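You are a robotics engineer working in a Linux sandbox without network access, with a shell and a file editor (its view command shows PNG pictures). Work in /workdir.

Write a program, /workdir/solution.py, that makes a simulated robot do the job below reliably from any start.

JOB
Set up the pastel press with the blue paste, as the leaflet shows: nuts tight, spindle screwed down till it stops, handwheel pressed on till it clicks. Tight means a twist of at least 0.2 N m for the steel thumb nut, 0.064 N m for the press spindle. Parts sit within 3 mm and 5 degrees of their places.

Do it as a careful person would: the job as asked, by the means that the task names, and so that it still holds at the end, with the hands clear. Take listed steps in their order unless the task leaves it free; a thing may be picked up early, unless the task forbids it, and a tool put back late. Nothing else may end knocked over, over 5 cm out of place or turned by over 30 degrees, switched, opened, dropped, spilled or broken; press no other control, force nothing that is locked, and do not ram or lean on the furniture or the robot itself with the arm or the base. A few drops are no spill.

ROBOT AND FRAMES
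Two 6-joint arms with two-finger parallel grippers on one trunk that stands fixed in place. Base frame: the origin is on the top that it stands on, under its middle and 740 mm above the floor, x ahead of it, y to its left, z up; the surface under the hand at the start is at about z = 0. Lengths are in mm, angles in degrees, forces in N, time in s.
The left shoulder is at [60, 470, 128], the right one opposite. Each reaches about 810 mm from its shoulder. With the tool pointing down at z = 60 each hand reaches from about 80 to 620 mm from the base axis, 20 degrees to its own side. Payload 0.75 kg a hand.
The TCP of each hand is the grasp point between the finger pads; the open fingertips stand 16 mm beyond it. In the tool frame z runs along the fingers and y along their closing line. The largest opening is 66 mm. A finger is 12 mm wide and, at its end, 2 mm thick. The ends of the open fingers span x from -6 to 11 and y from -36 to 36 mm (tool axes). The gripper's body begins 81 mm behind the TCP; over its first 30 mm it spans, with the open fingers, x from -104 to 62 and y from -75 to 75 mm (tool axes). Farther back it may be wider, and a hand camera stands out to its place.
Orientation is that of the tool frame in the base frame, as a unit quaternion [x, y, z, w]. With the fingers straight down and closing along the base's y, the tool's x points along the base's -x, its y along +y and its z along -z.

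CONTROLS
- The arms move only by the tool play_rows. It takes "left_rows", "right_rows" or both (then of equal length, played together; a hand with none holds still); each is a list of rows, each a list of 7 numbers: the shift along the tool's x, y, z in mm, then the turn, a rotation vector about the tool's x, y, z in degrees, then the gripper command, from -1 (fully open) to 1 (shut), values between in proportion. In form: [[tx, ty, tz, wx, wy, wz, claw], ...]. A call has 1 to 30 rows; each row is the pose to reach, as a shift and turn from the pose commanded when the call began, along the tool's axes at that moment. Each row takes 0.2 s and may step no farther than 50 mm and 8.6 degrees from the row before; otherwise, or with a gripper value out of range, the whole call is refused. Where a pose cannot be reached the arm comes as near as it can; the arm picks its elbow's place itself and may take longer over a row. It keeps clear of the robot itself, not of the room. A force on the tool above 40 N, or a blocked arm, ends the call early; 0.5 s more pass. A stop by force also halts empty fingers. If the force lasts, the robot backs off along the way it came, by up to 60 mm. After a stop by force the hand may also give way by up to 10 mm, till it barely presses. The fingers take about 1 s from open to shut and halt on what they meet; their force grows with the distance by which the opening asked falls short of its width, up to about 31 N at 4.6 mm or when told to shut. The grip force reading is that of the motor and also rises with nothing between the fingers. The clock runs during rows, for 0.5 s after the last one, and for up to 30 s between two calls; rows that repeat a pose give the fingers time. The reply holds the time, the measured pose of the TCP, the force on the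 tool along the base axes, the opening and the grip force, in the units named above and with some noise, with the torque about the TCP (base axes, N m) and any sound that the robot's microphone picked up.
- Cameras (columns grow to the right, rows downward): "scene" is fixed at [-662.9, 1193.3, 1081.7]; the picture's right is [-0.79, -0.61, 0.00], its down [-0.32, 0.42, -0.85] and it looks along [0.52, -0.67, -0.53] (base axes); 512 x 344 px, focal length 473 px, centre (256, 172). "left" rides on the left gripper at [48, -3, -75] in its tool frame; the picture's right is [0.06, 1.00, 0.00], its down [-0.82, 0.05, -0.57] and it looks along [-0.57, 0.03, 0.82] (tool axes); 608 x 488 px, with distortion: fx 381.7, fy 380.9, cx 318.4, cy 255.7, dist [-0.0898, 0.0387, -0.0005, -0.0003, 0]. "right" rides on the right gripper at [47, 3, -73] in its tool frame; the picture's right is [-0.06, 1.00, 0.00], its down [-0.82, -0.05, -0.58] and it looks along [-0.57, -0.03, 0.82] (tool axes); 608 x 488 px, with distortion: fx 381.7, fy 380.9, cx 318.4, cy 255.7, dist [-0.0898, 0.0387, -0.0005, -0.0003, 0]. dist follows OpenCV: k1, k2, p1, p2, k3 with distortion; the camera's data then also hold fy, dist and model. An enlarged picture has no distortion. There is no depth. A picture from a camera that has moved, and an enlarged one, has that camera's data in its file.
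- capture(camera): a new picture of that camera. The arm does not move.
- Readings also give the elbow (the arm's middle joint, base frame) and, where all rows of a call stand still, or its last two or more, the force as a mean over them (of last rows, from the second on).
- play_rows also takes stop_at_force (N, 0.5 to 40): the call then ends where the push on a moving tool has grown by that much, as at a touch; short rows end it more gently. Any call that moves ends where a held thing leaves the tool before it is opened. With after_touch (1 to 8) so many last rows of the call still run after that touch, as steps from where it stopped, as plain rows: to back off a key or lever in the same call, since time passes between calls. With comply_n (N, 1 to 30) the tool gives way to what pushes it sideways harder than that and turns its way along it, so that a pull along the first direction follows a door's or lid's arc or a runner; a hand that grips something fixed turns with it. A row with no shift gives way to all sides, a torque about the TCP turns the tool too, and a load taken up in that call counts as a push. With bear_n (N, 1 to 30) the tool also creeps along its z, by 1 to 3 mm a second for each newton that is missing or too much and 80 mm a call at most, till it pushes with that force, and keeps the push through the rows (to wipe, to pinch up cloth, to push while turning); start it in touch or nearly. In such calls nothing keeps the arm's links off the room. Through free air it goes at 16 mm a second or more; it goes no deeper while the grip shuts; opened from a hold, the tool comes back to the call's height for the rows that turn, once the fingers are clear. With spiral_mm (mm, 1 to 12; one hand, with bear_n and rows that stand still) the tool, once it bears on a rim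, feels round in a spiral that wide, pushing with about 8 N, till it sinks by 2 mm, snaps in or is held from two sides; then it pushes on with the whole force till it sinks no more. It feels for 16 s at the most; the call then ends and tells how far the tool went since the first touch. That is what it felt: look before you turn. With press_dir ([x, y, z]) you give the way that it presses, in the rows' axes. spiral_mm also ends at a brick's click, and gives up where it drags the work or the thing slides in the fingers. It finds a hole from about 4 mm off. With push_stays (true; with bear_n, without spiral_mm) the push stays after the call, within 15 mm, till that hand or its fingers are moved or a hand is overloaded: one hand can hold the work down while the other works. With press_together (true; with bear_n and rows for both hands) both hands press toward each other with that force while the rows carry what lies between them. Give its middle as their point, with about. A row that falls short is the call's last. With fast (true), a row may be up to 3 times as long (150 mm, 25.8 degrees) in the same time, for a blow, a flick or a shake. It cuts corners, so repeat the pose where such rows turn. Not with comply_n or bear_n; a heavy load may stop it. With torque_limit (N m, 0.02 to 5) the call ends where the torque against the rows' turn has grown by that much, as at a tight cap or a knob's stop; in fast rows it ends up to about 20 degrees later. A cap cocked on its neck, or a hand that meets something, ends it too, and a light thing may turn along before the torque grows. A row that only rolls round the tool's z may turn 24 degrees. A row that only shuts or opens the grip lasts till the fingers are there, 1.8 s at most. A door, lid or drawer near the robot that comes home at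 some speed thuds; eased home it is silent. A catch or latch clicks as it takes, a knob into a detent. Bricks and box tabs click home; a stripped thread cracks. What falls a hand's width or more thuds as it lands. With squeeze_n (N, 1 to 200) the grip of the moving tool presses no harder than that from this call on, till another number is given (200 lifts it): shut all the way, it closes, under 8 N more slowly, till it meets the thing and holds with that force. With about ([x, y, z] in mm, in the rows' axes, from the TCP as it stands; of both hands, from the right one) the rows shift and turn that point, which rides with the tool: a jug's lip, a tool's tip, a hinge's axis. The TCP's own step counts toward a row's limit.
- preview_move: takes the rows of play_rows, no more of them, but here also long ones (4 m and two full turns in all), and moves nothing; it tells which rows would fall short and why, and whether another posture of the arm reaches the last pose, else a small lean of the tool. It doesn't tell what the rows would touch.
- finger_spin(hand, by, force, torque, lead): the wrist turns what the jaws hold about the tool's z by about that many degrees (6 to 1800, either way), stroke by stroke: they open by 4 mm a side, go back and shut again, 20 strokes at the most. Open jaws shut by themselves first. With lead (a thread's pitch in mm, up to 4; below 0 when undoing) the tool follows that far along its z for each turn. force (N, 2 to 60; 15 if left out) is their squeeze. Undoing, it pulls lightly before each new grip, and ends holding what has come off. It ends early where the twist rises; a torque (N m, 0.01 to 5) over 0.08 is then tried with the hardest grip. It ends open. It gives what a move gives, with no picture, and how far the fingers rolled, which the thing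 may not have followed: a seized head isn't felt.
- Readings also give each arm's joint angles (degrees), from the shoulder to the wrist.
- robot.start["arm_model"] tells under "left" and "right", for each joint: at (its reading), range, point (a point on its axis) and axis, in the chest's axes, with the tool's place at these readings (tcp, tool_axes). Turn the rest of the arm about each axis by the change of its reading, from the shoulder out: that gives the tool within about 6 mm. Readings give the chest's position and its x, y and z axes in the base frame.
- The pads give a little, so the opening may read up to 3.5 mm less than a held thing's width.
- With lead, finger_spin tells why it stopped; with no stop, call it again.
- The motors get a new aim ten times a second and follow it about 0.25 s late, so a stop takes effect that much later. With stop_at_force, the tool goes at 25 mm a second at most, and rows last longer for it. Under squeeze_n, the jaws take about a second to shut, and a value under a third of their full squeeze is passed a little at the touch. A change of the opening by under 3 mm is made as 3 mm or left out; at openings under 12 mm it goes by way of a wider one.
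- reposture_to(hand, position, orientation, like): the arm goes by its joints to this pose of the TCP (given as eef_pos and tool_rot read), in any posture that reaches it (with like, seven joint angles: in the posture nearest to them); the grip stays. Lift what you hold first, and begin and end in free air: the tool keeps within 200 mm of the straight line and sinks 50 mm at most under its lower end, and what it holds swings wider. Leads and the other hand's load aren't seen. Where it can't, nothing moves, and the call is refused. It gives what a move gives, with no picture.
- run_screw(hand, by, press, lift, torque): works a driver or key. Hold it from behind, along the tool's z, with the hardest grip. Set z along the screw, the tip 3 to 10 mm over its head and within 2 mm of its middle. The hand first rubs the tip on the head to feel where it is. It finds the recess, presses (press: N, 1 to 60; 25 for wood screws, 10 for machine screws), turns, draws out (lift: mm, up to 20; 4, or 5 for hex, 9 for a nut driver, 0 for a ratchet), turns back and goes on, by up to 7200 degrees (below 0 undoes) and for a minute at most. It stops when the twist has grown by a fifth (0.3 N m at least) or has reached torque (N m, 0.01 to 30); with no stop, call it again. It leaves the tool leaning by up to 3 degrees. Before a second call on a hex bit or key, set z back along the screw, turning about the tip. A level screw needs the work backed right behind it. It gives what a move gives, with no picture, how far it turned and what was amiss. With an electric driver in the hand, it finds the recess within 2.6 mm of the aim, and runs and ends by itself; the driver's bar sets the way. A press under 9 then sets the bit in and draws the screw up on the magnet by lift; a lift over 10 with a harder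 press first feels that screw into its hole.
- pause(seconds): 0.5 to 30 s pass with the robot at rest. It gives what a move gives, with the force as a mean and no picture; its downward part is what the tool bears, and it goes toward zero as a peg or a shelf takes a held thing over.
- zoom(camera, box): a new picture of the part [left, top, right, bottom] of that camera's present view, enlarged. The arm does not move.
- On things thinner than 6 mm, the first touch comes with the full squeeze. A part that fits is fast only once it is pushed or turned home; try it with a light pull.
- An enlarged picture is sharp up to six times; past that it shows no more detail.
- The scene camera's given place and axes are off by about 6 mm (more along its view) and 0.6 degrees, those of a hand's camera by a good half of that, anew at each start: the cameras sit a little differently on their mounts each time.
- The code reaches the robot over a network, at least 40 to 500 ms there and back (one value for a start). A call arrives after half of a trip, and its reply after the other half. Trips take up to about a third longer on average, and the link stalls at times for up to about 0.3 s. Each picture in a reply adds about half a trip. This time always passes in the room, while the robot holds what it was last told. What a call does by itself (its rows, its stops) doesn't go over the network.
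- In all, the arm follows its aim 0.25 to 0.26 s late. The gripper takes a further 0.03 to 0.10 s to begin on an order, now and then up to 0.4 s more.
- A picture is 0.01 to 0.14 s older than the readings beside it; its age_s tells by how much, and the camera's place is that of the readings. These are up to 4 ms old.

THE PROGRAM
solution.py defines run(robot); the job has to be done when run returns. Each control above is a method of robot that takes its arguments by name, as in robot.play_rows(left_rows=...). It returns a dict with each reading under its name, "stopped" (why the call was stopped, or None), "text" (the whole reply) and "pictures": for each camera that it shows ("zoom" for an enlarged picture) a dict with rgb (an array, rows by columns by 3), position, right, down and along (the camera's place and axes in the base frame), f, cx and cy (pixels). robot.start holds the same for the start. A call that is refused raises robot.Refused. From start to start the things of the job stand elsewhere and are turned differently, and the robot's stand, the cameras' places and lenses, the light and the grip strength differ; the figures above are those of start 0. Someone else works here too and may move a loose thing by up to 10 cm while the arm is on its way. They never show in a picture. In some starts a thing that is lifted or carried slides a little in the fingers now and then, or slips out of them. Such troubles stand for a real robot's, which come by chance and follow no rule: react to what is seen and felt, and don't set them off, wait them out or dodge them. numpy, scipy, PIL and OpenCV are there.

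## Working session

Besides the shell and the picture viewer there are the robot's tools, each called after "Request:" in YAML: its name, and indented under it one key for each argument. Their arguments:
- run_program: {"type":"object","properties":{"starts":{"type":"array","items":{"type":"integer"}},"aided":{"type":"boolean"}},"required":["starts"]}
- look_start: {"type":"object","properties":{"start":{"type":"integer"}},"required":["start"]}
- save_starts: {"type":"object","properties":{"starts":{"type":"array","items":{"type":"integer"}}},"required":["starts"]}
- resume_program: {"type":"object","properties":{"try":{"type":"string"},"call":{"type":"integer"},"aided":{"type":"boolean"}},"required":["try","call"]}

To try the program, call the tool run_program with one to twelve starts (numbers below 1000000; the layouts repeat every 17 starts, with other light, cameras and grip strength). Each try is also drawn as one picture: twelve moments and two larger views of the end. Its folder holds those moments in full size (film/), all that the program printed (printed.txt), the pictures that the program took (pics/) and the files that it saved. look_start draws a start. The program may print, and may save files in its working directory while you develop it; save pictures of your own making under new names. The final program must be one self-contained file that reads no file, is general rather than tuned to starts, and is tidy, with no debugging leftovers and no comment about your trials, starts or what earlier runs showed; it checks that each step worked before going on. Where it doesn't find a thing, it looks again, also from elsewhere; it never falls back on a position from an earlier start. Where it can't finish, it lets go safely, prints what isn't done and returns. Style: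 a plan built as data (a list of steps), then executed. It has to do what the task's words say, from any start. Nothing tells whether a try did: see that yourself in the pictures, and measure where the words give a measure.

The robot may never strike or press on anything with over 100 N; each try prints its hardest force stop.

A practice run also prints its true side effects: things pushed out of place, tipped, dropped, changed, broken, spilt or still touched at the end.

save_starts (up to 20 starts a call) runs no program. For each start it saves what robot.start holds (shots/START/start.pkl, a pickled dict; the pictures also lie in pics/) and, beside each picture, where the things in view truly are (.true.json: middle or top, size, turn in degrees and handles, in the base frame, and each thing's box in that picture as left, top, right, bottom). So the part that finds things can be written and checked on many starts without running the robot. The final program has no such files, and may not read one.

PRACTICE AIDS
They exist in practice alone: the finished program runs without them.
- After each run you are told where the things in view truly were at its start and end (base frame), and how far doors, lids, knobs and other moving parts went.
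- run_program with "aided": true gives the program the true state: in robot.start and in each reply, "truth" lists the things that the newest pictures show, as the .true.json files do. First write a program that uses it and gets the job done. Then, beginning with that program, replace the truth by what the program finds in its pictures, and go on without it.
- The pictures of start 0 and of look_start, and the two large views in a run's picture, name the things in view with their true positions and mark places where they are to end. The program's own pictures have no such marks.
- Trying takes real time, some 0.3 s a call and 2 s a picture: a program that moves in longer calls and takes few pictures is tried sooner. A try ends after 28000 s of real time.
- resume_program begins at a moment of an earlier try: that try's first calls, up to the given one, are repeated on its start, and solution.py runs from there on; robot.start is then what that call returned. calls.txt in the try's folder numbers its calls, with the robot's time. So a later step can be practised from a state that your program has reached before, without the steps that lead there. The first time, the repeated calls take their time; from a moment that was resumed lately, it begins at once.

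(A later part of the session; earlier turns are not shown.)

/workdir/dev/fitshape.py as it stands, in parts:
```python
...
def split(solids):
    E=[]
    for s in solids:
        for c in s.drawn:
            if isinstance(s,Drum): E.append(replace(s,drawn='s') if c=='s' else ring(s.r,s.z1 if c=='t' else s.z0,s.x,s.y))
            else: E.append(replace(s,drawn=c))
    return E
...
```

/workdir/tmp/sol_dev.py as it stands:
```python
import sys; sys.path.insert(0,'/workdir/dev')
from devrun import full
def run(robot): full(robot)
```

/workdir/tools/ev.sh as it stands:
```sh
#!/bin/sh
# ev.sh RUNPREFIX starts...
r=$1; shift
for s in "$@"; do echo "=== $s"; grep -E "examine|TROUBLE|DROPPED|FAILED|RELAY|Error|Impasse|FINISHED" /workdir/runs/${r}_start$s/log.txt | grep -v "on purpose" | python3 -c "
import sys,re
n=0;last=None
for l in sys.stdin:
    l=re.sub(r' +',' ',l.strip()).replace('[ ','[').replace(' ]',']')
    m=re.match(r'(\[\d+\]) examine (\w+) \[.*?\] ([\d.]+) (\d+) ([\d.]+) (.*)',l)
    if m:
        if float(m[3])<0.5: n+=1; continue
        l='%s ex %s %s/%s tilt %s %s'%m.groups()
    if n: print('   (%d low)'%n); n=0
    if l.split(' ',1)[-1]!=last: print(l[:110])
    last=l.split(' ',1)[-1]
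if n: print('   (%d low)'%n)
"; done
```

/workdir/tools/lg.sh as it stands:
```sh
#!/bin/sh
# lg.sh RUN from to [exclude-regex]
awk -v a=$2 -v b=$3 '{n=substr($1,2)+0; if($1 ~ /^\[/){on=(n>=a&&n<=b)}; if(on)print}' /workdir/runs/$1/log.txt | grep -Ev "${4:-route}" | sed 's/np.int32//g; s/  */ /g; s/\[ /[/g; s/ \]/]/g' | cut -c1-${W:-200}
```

Request:
run_program:
  starts: [34,35,36,37,38,39,40,41,42,43,44,45]
  aided: true

```text
start 34: the program ran to its end; ended at 1299 s after 620 calls; force stops 0; side effects: none; picture: runs/034_start34/film.png
truly, at the start (base frame, mm): catch tray middle [187.0, 314.0, 8.0], turned 79.0 degrees; brass die middle [184.0, 103.0, 16.0], turned -112.0 degrees; steel barrel middle [279.0, 412.0, 35.0], turned 102.0 degrees; blue paste slug middle [280.0, 66.0, 23.0], turned 157.0 degrees; white piston middle [341.0, -91.0, 16.0], turned 156.0 degrees; red yoke middle [230.0, -421.0, 11.0], turned -2.0 degrees; steel thumb nut middle [258.0, -247.0, 8.0], turned -92.0 degrees; press spindle middle [30.0, -256.0, 37.0], turned 87.0 degrees; black handwheel middle [274.0, -543.0, 9.0], turned -156.0 degrees; press leaflet middle [509.0, 95.0, 133.0], turned -96.0 degrees
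truly, at the end (base frame, mm): catch tray middle [235.0, -100.0, 16.0], turned -90.0 degrees; brass die middle [261.0, -101.0, 54.0], turned -159.0 degrees; steel barrel middle [260.0, -100.0, 93.0], turned -68.0 degrees; white piston middle [261.0, -100.0, 132.0], turned 48.0 degrees; red yoke middle [260.0, -101.0, 167.0], turned 90.0 degrees; steel thumb nut middle [260.0, -42.0, 177.0], turned -3.0 degrees; steel thumb nut middle [260.0, -158.0, 177.0], turned 109.0 degrees; black handwheel middle [260.0, -101.0, 219.0], turned -108.0 degrees; yellow paste tub middle [600.0, -480.0, 40.0], turned -81.0 degrees; green paste tub middle [588.0, -595.0, 40.0], turned -95.0 degrees
While trying to set the barrel on the die: dropped on purpose.
While trying to set the yoke on the posts: the yoke has left the fingers.
While trying to screw the spindle down till it stops: dropped on purpose.

start 35: the program ran to its end; ended at 1351 s after 646 calls; force stops 0; side effects: none; picture: runs/034_start35/film.png
truly, at the start (base frame, mm): catch tray middle [370.0, 274.0, 8.0], turned -6.0 degrees; brass die middle [349.0, 76.0, 16.0], turned 42.0 degrees; steel barrel middle [223.0, 390.0, 35.0], turned 155.0 degrees; blue paste slug middle [261.0, 197.0, 23.0], turned 21.0 degrees; white piston middle [125.0, 202.0, 16.0], turned -70.0 degrees; red yoke middle [166.0, -222.0, 11.0], turned 14.0 degrees; steel thumb nut middle [373.0, -314.0, 8.0], turned 42.0 degrees; steel thumb nut middle [207.0, -383.0, 8.0], turned -99.0 degrees; press spindle middle [414.0, -99.0, 37.0], turned -129.0 degrees; black handwheel middle [415.0, -184.0, 9.0], turned -95.0 degrees; press leaflet middle [611.0, 231.0, 133.0], turned -92.0 degrees
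truly, at the end (base frame, mm): catch tray middle [285.0, -51.0, 16.0], turned -90.0 degrees; brass die middle [310.0, -50.0, 54.0], turned 173.0 degrees; steel barrel middle [309.0, -49.0, 93.0], turned -86.0 degrees; white piston middle [309.0, -49.0, 132.0], turned 158.0 degrees; red yoke middle [310.0, -51.0, 167.0], turned 90.0 degrees; steel thumb nut middle [310.0, -108.0, 177.0], turned 32.0 degrees; steel thumb nut middle [310.0, 8.0, 177.0], turned 64.0 degrees; press spindle middle [310.0, -51.0, 186.0], turned 138.0 degrees; black handwheel middle [310.0, -51.0, 219.0], turned -36.0 degrees
While trying to slide the catch tray under the bridge: the tray is not where it was.
While trying to screw the spindle down till it stops: dropped on purpose.

start 36: the program ran to its end; ended at 1456 s after 644 calls; force stops 0; side effects: none; picture: runs/034_start36/film.png
truly, at the start (base frame, mm): catch tray middle [360.0, 322.0, 8.0], turned -30.0 degrees; brass die middle [466.0, 108.0, 16.0], turned -26.0 degrees; steel barrel middle [227.0, 0.0, 35.0], turned -22.0 degrees; blue paste slug middle [452.0, -136.0, 23.0], turned -88.0 degrees; white piston middle [361.0, 123.0, 16.0], turned 162.0 degrees; red yoke middle [246.0, -367.0, 11.0], turned 146.0 degrees; steel thumb nut middle [276.0, -233.0, 8.0], turned -107.0 degrees; steel thumb nut middle [482.0, -278.0, 8.0], turned -170.0 degrees; press spindle middle [329.0, -241.0, 37.0], turned 157.0 degrees; black handwheel middle [62.0, -180.0, 9.0], turned 124.0 degrees; press leaflet middle [627.0, 181.0, 133.0], turned -86.0 degrees
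truly, at the end (base frame, mm): catch tray middle [335.0, -99.0, 16.0], turned 90.0 degrees; brass die middle [361.0, -101.0, 54.0], turned -54.0 degrees; steel barrel middle [361.0, -101.0, 93.0], turned 26.0 degrees; white piston middle [361.0, -101.0, 132.0], turned 114.0 degrees; red yoke middle [360.0, -101.0, 167.0], turned -90.0 degrees; steel thumb nut middle [360.0, -42.0, 177.0], turned -103.0 degrees; steel thumb nut middle [360.0, -158.0, 177.0], turned -131.0 degrees; black handwheel middle [360.0, -101.0, 219.0], turned 28.0 degrees
While trying to set the die in the bridge: the die was not gripped.
While trying to set the barrel on the die: the barrel is not where it was.
While trying to set the barrel on the die: dropped on purpose.
While trying to screw the spindle down till it stops: dropped on purpose.

start 37: the program ran to its end; ended at 1404 s after 610 calls; force stops 0; side effects: none; picture: runs/034_start37/film.png
truly, at the start (base frame, mm): catch tray middle [137.0, 252.0, 8.0], turned -53.0 degrees; brass die middle [189.0, 129.0, 16.0], turned 46.0 degrees; steel barrel middle [287.0, 160.0, 35.0], turned -122.0 degrees; blue paste slug middle [409.0, 13.0, 23.0], turned 131.0 degrees; white piston middle [403.0, 175.0, 16.0], turned 123.0 degrees; red yoke middle [546.0, -236.0, 11.0], turned 61.0 degrees; steel thumb nut middle [422.0, -103.0, 8.0], turned 39.0 degrees; steel thumb nut middle [351.0, -339.0, 8.0], turned 120.0 degrees; press spindle middle [240.0, -235.0, 37.0], turned 68.0 degrees; black handwheel middle [171.0, -293.0, 9.0], turned 6.0 degrees; press leaflet middle [604.0, 204.0, 133.0], turned -93.0 degrees
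truly, at the end (base frame, mm): catch tray middle [285.0, -51.0, 16.0], turned 90.0 degrees; brass die middle [310.0, -49.0, 54.0], turned 46.0 degrees; steel barrel middle [310.0, -49.0, 93.0], turned 35.0 degrees; white piston middle [310.0, -49.0, 132.0], turned 75.0 degrees; red yoke middle [311.0, -51.0, 167.0], turned 90.0 degrees; steel thumb nut middle [310.0, -108.0, 177.0], turned 4.0 degrees; steel thumb nut middle [310.0, 8.0, 177.0], turned 121.0 degrees; black handwheel middle [311.0, -51.0, 219.0], turned 138.0 degrees
While trying to screw the spindle down till it stops: dropped on purpose.

start 38: the program ran to its end; ended at 1557 s after 666 calls; force stops 0; side effects: none; picture: runs/034_start38/film.png
truly, at the start (base frame, mm): catch tray middle [240.0, 166.0, 8.0], turned -18.0 degrees; brass die middle [236.0, 337.0, 16.0], turned -177.0 degrees; steel barrel middle [141.0, 143.0, 35.0], turned -33.0 degrees; blue paste slug middle [379.0, 173.0, 23.0], turned 139.0 degrees; white piston middle [399.0, 51.0, 16.0], turned -165.0 degrees; red yoke middle [9.0, -234.0, 11.0], turned 54.0 degrees; steel thumb nut middle [407.0, -87.0, 8.0], turned -55.0 degrees; steel thumb nut middle [310.0, -423.0, 8.0], turned -100.0 degrees; press spindle middle [261.0, -235.0, 37.0], turned 139.0 degrees; black handwheel middle [159.0, -124.0, 9.0], turned 85.0 degrees; press leaflet middle [589.0, 295.0, 133.0], turned -94.0 degrees
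truly, at the end (base frame, mm): catch tray middle [284.0, -51.0, 16.0], turned 90.0 degrees; brass die middle [310.0, -49.0, 54.0], turned 39.0 degrees; steel barrel middle [310.0, -49.0, 93.0], turned 141.0 degrees; white piston middle [310.0, -49.0, 132.0], turned -158.0 degrees; red yoke middle [309.0, -51.0, 167.0], turned 90.0 degrees; steel thumb nut middle [310.0, -108.0, 177.0], turned -34.0 degrees; steel thumb nut middle [310.0, 8.0, 177.0], turned -67.0 degrees; press spindle middle [309.0, -51.0, 186.0], turned -128.0 degrees; black handwheel middle [309.0, -51.0, 219.0], turned 75.0 degrees; press leaflet middle [589.0, 295.0, 133.0], turned -94.0 degrees
While trying to set the piston on the paste: the piston is not where it was.
While trying to screw the spindle down till it stops: dropped on purpose.
While trying to screw the spindle down till it stops: the spindle is out of reach.

start 39: the program ran to its end; ended at 1591 s after 733 calls; force stops 0; side effects: none; picture: runs/034_start39/film.png
truly, at the start (base frame, mm): catch tray middle [210.0, 386.0, 8.0], turned -67.0 degrees; brass die middle [205.0, 285.0, 16.0], turned -6.0 degrees; steel barrel middle [468.0, -41.0, 35.0], turned 96.0 degrees; blue paste slug middle [442.0, 194.0, 23.0], turned -13.0 degrees; white piston middle [336.0, 170.0, 16.0], turned -69.0 degrees; red yoke middle [337.0, -279.0, 11.0], turned -146.0 degrees; steel thumb nut middle [425.0, 86.0, 8.0], turned -160.0 degrees; steel thumb nut middle [484.0, -101.0, 8.0], turned -179.0 degrees; press spindle middle [212.0, -230.0, 37.0], turned -154.0 degrees; press leaflet middle [606.0, 293.0, 133.0], turned -92.0 degrees
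truly, at the end (base frame, mm): catch tray middle [285.0, -1.0, 16.0], turned 90.0 degrees; brass die middle [310.0, 1.0, 54.0], turned -18.0 degrees; steel barrel middle [311.0, 1.0, 93.0], turned 31.0 degrees; white piston middle [311.0, 1.0, 132.0], turned -81.0 degrees; red yoke middle [311.0, 0.0, 167.0], turned 90.0 degrees; steel thumb nut middle [310.0, 58.0, 177.0], turned 164.0 degrees; steel thumb nut middle [310.0, -58.0, 177.0], turned 164.0 degrees; black handwheel middle [311.0, 0.0, 219.0], turned -126.0 degrees; press leaflet middle [606.0, 293.0, 133.0], turned -92.0 degrees
While trying to set the barrel on the die: dropped on purpose.
While trying to screw the spindle down till it stops: dropped on purpose.

start 40: the program ran to its end; ended at 1657 s after 663 calls; force stops 0; side effects: none; picture: runs/034_start40/film.png
truly, at the start (base frame, mm): catch tray middle [286.0, 315.0, 8.0], turned -91.0 degrees; brass die middle [407.0, 307.0, 16.0], turned 55.0 degrees; steel barrel middle [472.0, 96.0, 35.0], turned -131.0 degrees; blue paste slug middle [149.0, 347.0, 23.0], turned -160.0 degrees; white piston middle [145.0, 149.0, 16.0], turned -119.0 degrees; red yoke middle [405.0, -270.0, 11.0], turned 133.0 degrees; steel thumb nut middle [119.0, -58.0, 8.0], turned 126.0 degrees; steel thumb nut middle [200.0, -10.0, 8.0], turned 153.0 degrees; press spindle middle [201.0, -259.0, 37.0], turned -146.0 degrees; black handwheel middle [198.0, -183.0, 9.0], turned -29.0 degrees
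truly, at the end (base frame, mm): catch tray middle [335.0, 99.0, 16.0], turned -90.0 degrees; brass die middle [359.0, 100.0, 54.0], turned 20.0 degrees; steel barrel middle [359.0, 99.0, 93.0], turned 62.0 degrees; white piston middle [359.0, 100.0, 132.0], turned -100.0 degrees; red yoke middle [360.0, 100.0, 167.0], turned 90.0 degrees; steel thumb nut middle [360.0, 158.0, 177.0], turned 137.0 degrees; steel thumb nut middle [360.0, 42.0, 177.0], turned 146.0 degrees; black handwheel middle [360.0, 100.0, 219.0], turned 2.0 degrees; press leaflet middle [625.0, 483.0, 133.0], turned -89.0 degrees
While trying to set the barrel on the die: dropped on purpose.
While trying to set the yoke on the posts: the yoke has left the fingers.
While trying to screw the spindle down till it stops: dropped on purpose.

start 41: the program ran to its end; ended at 1479 s after 664 calls; force stops 0; side effects: none; picture: runs/034_start41/film.png
truly, at the start (base frame, mm): catch tray middle [202.0, -9.0, 8.0], turned -105.0 degrees; brass die middle [404.0, -70.0, 16.0], turned -30.0 degrees; steel barrel middle [315.0, 85.0, 35.0], turned 138.0 degrees; blue paste slug middle [199.0, 174.0, 23.0], turned 64.0 degrees; white piston middle [372.0, 248.0, 16.0], turned 111.0 degrees; red yoke middle [300.0, -455.0, 11.0], turned -164.0 degrees; steel thumb nut middle [38.0, -322.0, 8.0], turned -171.0 degrees; steel thumb nut middle [107.0, -182.0, 8.0], turned 165.0 degrees; press spindle middle [357.0, -326.0, 37.0], turned -11.0 degrees; black handwheel middle [287.0, -312.0, 9.0], turned 64.0 degrees; press leaflet middle [540.0, 202.0, 133.0], turned -86.0 degrees
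truly, at the end (base frame, mm): catch tray middle [235.0, -150.0, 16.0], turned 90.0 degrees; steel barrel middle [259.0, -150.0, 93.0], turned 141.0 degrees; white piston middle [259.0, -150.0, 132.0], turned 51.0 degrees; red yoke middle [260.0, -150.0, 167.0], turned -90.0 degrees; steel thumb nut middle [260.0, -92.0, 177.0], turned -129.0 degrees; press spindle middle [260.0, -150.0, 186.0], turned 26.0 degrees; black handwheel middle [260.0, -150.0, 219.0], turned 172.0 degrees; yellow paste tub middle [600.0, -530.0, 40.0], turned -81.0 degrees; press leaflet middle [540.0, 202.0, 133.0], turned -86.0 degrees
While trying to set the barrel on the die: dropped on purpose.
While trying to screw the spindle down till it stops: dropped on purpose.

start 42: the program ran to its end; ended at 1377 s after 603 calls; force stops 0; side effects: none; picture: runs/034_start42/film.png
truly, at the start (base frame, mm): catch tray middle [293.0, 441.0, 8.0], turned -170.0 degrees; brass die middle [294.0, 319.0, 16.0], turned -7.0 degrees; steel barrel middle [247.0, 193.0, 35.0], turned 99.0 degrees; blue paste slug middle [389.0, 122.0, 23.0], turned -53.0 degrees; white piston middle [324.0, 248.0, 16.0], turned -158.0 degrees; red yoke middle [-10.0, -187.0, 11.0], turned 91.0 degrees; steel thumb nut middle [464.0, 1.0, 8.0], turned -111.0 degrees; press spindle middle [127.0, -190.0, 37.0], turned -4.0 degrees; black handwheel middle [148.0, -278.0, 9.0], turned 140.0 degrees; press leaflet middle [527.0, 405.0, 133.0], turned -98.0 degrees; green paste tub middle [588.0, -445.0, 40.0], turned -95.0 degrees; purple paste tub middle [600.0, -560.0, 40.0], turned -109.0 degrees; yellow paste tub middle [600.0, -330.0, 40.0], turned -81.0 degrees
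truly, at the end (base frame, mm): catch tray middle [235.0, 51.0, 16.0], turned 90.0 degrees; steel barrel middle [259.0, 50.0, 93.0], turned 158.0 degrees; red yoke middle [260.0, 50.0, 167.0], turned 89.0 degrees; steel thumb nut middle [260.0, 108.0, 177.0], turned -120.0 degrees; steel thumb nut middle [260.0, -8.0, 177.0], turned -105.0 degrees; black handwheel middle [260.0, 50.0, 219.0], turned -77.0 degrees; press leaflet middle [527.0, 405.0, 133.0], turned -98.0 degrees; green paste tub middle [588.0, -445.0, 40.0], turned -95.0 degrees; purple paste tub middle [600.0, -560.0, 40.0], turned -109.0 degrees; yellow paste tub middle [600.0, -330.0, 40.0], turned -81.0 degrees
While trying to set the die in the bridge: the die is not where it was.
While trying to screw the spindle down till it stops: dropped on purpose.

start 43: the program ran to its end; ended at 1435 s after 596 calls; force stops 0; side effects: none; picture: runs/034_start43/film.png
truly, at the start (base frame, mm): catch tray middle [283.0, 228.0, 8.0], turned -70.0 degrees; brass die middle [174.0, 279.0, 16.0], turned 13.0 degrees; steel barrel middle [398.0, 31.0, 35.0], turned 149.0 degrees; blue paste slug middle [495.0, -6.0, 23.0], turned 101.0 degrees; white piston middle [219.0, 437.0, 16.0], turned 18.0 degrees; red yoke middle [272.0, -490.0, 11.0], turned -86.0 degrees; steel thumb nut middle [440.0, -47.0, 8.0], turned -179.0 degrees; black handwheel middle [399.0, -266.0, 9.0], turned 161.0 degrees; press leaflet middle [552.0, 368.0, 133.0], turned -105.0 degrees
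truly, at the end (base frame, mm): catch tray middle [285.0, -51.0, 16.0], turned -90.0 degrees; steel barrel middle [309.0, -49.0, 93.0], turned 90.0 degrees; red yoke middle [310.0, -51.0, 167.0], turned 90.0 degrees; steel thumb nut middle [310.0, -108.0, 177.0], turned 148.0 degrees; steel thumb nut middle [310.0, 8.0, 177.0], turned -170.0 degrees; black handwheel middle [310.0, -51.0, 219.0], turned -163.0 degrees; press leaflet middle [552.0, 368.0, 133.0], turned -105.0 degrees
While trying to screw the spindle down till it stops: dropped on purpose.

start 44: the program ran to its end; ended at 1331 s after 581 calls; force stops 0; side effects: none; picture: runs/034_start44/film.png
truly, at the start (base frame, mm): catch tray middle [90.0, 292.0, 8.0], turned 175.0 degrees; brass die middle [278.0, 230.0, 16.0], turned -3.0 degrees; steel barrel middle [290.0, 61.0, 35.0], turned -2.0 degrees; blue paste slug middle [349.0, -10.0, 23.0], turned 78.0 degrees; white piston middle [280.0, 132.0, 16.0], turned -120.0 degrees; red yoke middle [433.0, -305.0, 11.0], turned 31.0 degrees; steel thumb nut middle [96.0, -252.0, 8.0], turned -68.0 degrees; press spindle middle [367.0, -74.0, 37.0], turned -100.0 degrees; black handwheel middle [371.0, -169.0, 9.0], turned 91.0 degrees; press leaflet middle [531.0, 222.0, 133.0], turned -94.0 degrees
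truly, at the end (base frame, mm): catch tray middle [235.0, -99.0, 16.0], turned 90.0 degrees; brass die middle [259.0, -101.0, 54.0], turned -113.0 degrees; steel barrel middle [260.0, -100.0, 93.0], turned -133.0 degrees; blue paste slug middle [258.0, -99.0, 93.0], turned 77.0 degrees; white piston middle [260.0, -100.0, 132.0], turned 173.0 degrees; red yoke middle [260.0, -101.0, 167.0], turned 89.0 degrees; steel thumb nut middle [260.0, -42.0, 177.0], turned -164.0 degrees; steel thumb nut middle [260.0, -158.0, 177.0], turned -110.0 degrees; press spindle middle [260.0, -101.0, 186.0], turned 47.0 degrees; black handwheel middle [260.0, -101.0, 219.0], turned -150.0 degrees; press leaflet middle [531.0, 222.0, 133.0], turned -94.0 degrees; yellow paste tub middle [600.0, -480.0, 40.0], turned -81.0 degrees; green paste tub middle [588.0, -595.0, 40.0], turned -95.0 degrees
While trying to set the die in the bridge: the die has left the fingers.
While trying to screw the spindle down till it stops: dropped on purpose.

start 45: the program ran to its end; ended at 1836 s after 730 calls; force stops 0; side effects: none; picture: runs/034_start45/film.png
truly, at the start (base frame, mm): catch tray middle [142.0, 285.0, 8.0], turned -104.0 degrees; brass die middle [485.0, 110.0, 16.0], turned 21.0 degrees; steel barrel middle [484.0, -24.0, 35.0], turned -55.0 degrees; blue paste slug middle [382.0, 215.0, 23.0], turned 153.0 degrees; white piston middle [269.0, 198.0, 16.0], turned 119.0 degrees; red yoke middle [308.0, -377.0, 11.0], turned 35.0 degrees; steel thumb nut middle [207.0, -256.0, 8.0], turned 15.0 degrees; steel thumb nut middle [249.0, -110.0, 8.0], turned 171.0 degrees; press spindle middle [170.0, -35.0, 37.0], turned 48.0 degrees; black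 handwheel middle [388.0, -126.0, 9.0], turned -123.0 degrees; press leaflet middle [580.0, 380.0, 133.0], turned -83.0 degrees
truly, at the end (base frame, mm): catch tray middle [285.0, 52.0, 16.0], turned -90.0 degrees; steel barrel middle [309.0, 51.0, 93.0], turned 126.0 degrees; white piston middle [308.0, 51.0, 132.0], turned 95.0 degrees; red yoke middle [309.0, 49.0, 167.0], turned -90.0 degrees; steel thumb nut middle [310.0, -8.0, 177.0], turned -5.0 degrees; steel thumb nut middle [310.0, 108.0, 177.0], turned 115.0 degrees; black handwheel middle [309.0, 49.0, 219.0], turned 153.0 degrees; press leaflet middle [580.0, 380.0, 133.0], turned -83.0 degrees
While trying to set the barrel on the die: dropped on purpose.
While trying to set the barrel on the die: the right arm was stopped on its way.
While trying to screw the spindle down till it stops: dropped on purpose.
While trying to screw the spindle down till it stops: the spindle is not where it was.
```

```bash
cd /workdir; sh tools/ev.sh 034 38 39 45; grep -h "cut short" runs/034*/log.txt | cut -c1-200; W=150 sh tools/lg.sh 034_start36 118 134 "route|lower"
```

```text
=== 38
[202] TROUBLE the piston is not where it was
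   (1 low)
[215] ex piston 0.76/394 tilt 0.47 [426.8 1.82 0.04]
[469] DROPPED spindle
[479] ex spindle 0.8/241 tilt 76.9 [225.86 -255.69 3.28]
[479] TROUBLE the spindle is out of reach
[488] ex spindle 0.82/279 tilt 77.38 [225.56 -255.93 3.72]
[488] RELAY 239.26 [452.01 -187.87 4.4] tilt 77.38 -> 78.0
   (3 low)
[532] ex spindle 0.86/229 tilt 77.89 [452.07 -189.21 4.15]
[666] FINISHED 1557.3
=== 39
[168] DROPPED barrel
[178] ex barrel 0.72/584 tilt 0.41 [523.52 21.11 0.26]
[490] DROPPED spindle
[500] ex spindle 0.77/237 tilt 1.05 [197.93 -224.4 0.01]
[733] FINISHED 1590.7
=== 45
[176] DROPPED barrel
[187] ex barrel 0.85/509 tilt 89.83 [468.89 64.44 24.93]
[187] RELAY 155.33 [450.99 -33.95 24.93] tilt 89.83 -> 90.0
[199] TROUBLE the right arm was stopped on its way
[218] ex barrel 0.8/466 tilt 90.14 [452.23 35.17 25.13]
[545] DROPPED spindle
[556] ex spindle 0.77/209 tilt 76.1 [145.4 -24.17 2.6]
[563] TROUBLE the spindle is not where it was
   (1 low)
[581] ex spindle 0.78/243 tilt 77.93 [144.76 -24.37 4.29]
[730] FINISHED 1835.5
[259]    ! cut short stopped in row 5 (right hand): the held thing left the tool; the commanded pose is now the measured one
[566]    ! cut short stopped in row 2 (right hand): the torque grew by the amount asked; the commanded pose is now the measured one
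[267]    ! cut short stopped in row 8 (right hand): the held thing left the tool; the commanded pose is now the measured one
[130]    ! cut short stopped in row 10 (left hand): the held thing left the tool; the commanded pose is now the measured one
[199]    ! cut short stopped in row 15 (right hand): the arm was blocked; the commanded pose is now the measured one
[118] CHECKPOINT done 1 tray 266.0
[118] ACTION deliver die 266.0
[118] GRIP die right cost 55.8 lean 58.0 [466.73 107.98 0.]
[120] sight die 0.84 372 [0.64 -0.92 0.47 -0.03 -0.02 -0.04]
[122] sight die 0.92 617 [-0.24 0.15 0.65 -0.05 -0.01 -1.54]
[122] settle [1.24 -0.44 0.56]
[123] settle [0.49 0.55 0.48]
[126] reached [-2.37 0.81 -1.21]
[127] TROUBLE the die was not gripped
[129] ACTION deliver die 290.1
[129] GRIP die right cost 62.64 lean 58.0 [467.05 107.37 0.]
[131] sight die 0.84 371 [2.04 0.14 0.49 -0.04 0.07 0.05]
[133] sight die 0.94 604 [1.67 0.36 0.51 -0.04 0.02 -0.14]
[133] settle [-0.03 0.56 1.95]
```

```bash
cd /workdir && cat > tools/tw.py <<'P'
import sys,re,glob
for f in sorted(glob.glob('/workdir/runs/%s*/log.txt'%sys.argv[1])):
    out=[]; cur=None
    for l in open(f):
        w=l.split()
        if 'ACTION screw_down' in l: cur=[w[3]]; out.append(cur)
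        elif 'STROKE' in l: cur.append('%s%d'%(w[2][0],round(float(w[4]))))
        elif len(w)>1 and w[1]=='wind': cur.append((float(w[2]),float(w[3])))
    print(f.split('/')[-2][4:].ljust(8),' | '.join('%s %-3s %4d: %s'%(c[0][:3],c[1],sum(a for a,_ in c[2:]),' '.join('%2d'%round(100*t) for _,t in c[2:][-6:])) for c in out if len(c)>2))
P
python3 tools/tw.py 034; grep -h "locate" runs/034*/log.txt | awk '{k=$3; n[k]++; if(!(k in lo)||$4<lo[k])lo[k]=$4; if($6>1.2)b[k]++; if($7=="True")r[k]++} END{for(k in n)print k,n[k],"min score",lo[k],"blurry",b[k]+0,"rival",r[k]+0}'
```

```text
start34  nut r0  2204:  4  5  9 16 29 34 | nut r0  2245:  6 19 22 27 30 35 | spi r0  2163:  2 -3  8 12 13 37
start35  nut r0  2231:  2  6 14 14 25 35 | nut l10 2197:  3 13 16  9 30 29 | spi r0  2168:  4 11 10 11 21 35
start36  nut r0  2215:  2 13 26 29 29 34 | nut r10 2206:  9 -1 15 22 24 35 | spi r0  2212:  3  4  6 12 20 31
start37  nut r0  2232:  5 10 18 25 25 33 | nut l10 2196:  9  0  8 15 21 39 | spi r0  2289:  2  4  7 11 24 28
start38  nut r0  2233:  7  2  3 18 22 33 | nut l10 2184:  2  4  5  3 29 30 | spi r0  2225: -1  3  5 10 13 31
start39  nut r0  2246:  2 10  9  1 23 33 | nut l0  2246: 31 25 26 18 12 35 | spi r20 2089:  1 -2  3 12 22 43
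start40  nut l10 2180:  1  6  6 13 32 35 | nut l0  2185:  3  5  2 10 18 32 | spi l0  2192: -1  6  6 16 12 41
start41  nut r0  2231: 23 13 27 28 28 36 | nut r0  2200:  7  4 12 19 24 32 | spi r0  2172:  6  0 11 16 19 35
start42  nut l0  2233:  8 14 20 12 29 36 | nut l0  2213:  7 14 24 25 32 35 | spi l0  2179:  5  4 12 12 21 38
start43  nut r0  2229: 24 20 21 19 28 37 | nut l10 2194:  0 12 12 26 30 33 | spi r0  2174:  8  2  9 11 14 28
start44  nut r0  2206: 17 26 22 17 20 36 | nut r0  2216: 30 25 22 10 27 31 | spi r0  2175:  5  3  8 11 16 44
start45  nut r10 2183: -1  5  5 15 24 40 | nut l0  2223: 28 28 22 16 25 37 | spi l0  2244:  6  3  3 10 16 53
spindle 26 min score 0.68 blurry 2 rival 0
yoke 12 min score 0.92 blurry 0 rival 0
barrel 13 min score 0.86 blurry 1 rival 1
nut 48 min score 0.7 blurry 0 rival 2
die 12 min score 0.66 blurry 0 rival 0
handwheel 24 min score 0.79 blurry 0 rival 0
piston 12 min score 0.67 blurry 0 rival 0
slug 14 min score 0.59 blurry 2 rival 0
tray 42 min score 0.86 blurry 16 rival 0
```

```bash
cd /workdir && ls && wc -l src/*.py && cat tools/final.sh tools/dev.sh tools/build.sh && cat solution.py
```

```text
dev
pics
runs
shots
solution.py
src
start0
tmp
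tools
    96 src/00_head.py
   249 src/10_shapes.py
   130 src/20_kin.py
   205 src/30_view.py
    77 src/40_calib.py
   241 src/50_arm.py
   177 src/55_room.py
   337 src/60_eyes.py
    33 src/65_plan.py
   178 src/70_reach.py
   351 src/80_work.py
  2074 total
#!/bin/sh
cd /workdir && sh tools/build.sh && python3 - <<'P'
import re
s=''.join(l for l in open('dev/prog.py') if not l.rstrip().endswith('#D'))
open('solution.py','w').write(s)
P
python3 -c "import sys; sys.path.insert(0,'/workdir'); import solution; print('ok', len(open('/workdir/solution.py').read().splitlines()))"
#!/bin/sh
cd /workdir && sh tools/build.sh && cp tmp/sol_dev.py solution.py && cat solution.py
#!/bin/sh
cd /workdir && cat src/*.py | python3 -c "import sys; print(sys.stdin.read().rstrip())" > dev/prog.py && python3 -c "import sys; sys.path.insert(0,'/workdir/dev'); import prog"
import sys; sys.path.insert(0,'/workdir/dev')
from droprun import full, inject2
def run(robot): full(robot,before=inject2)
```

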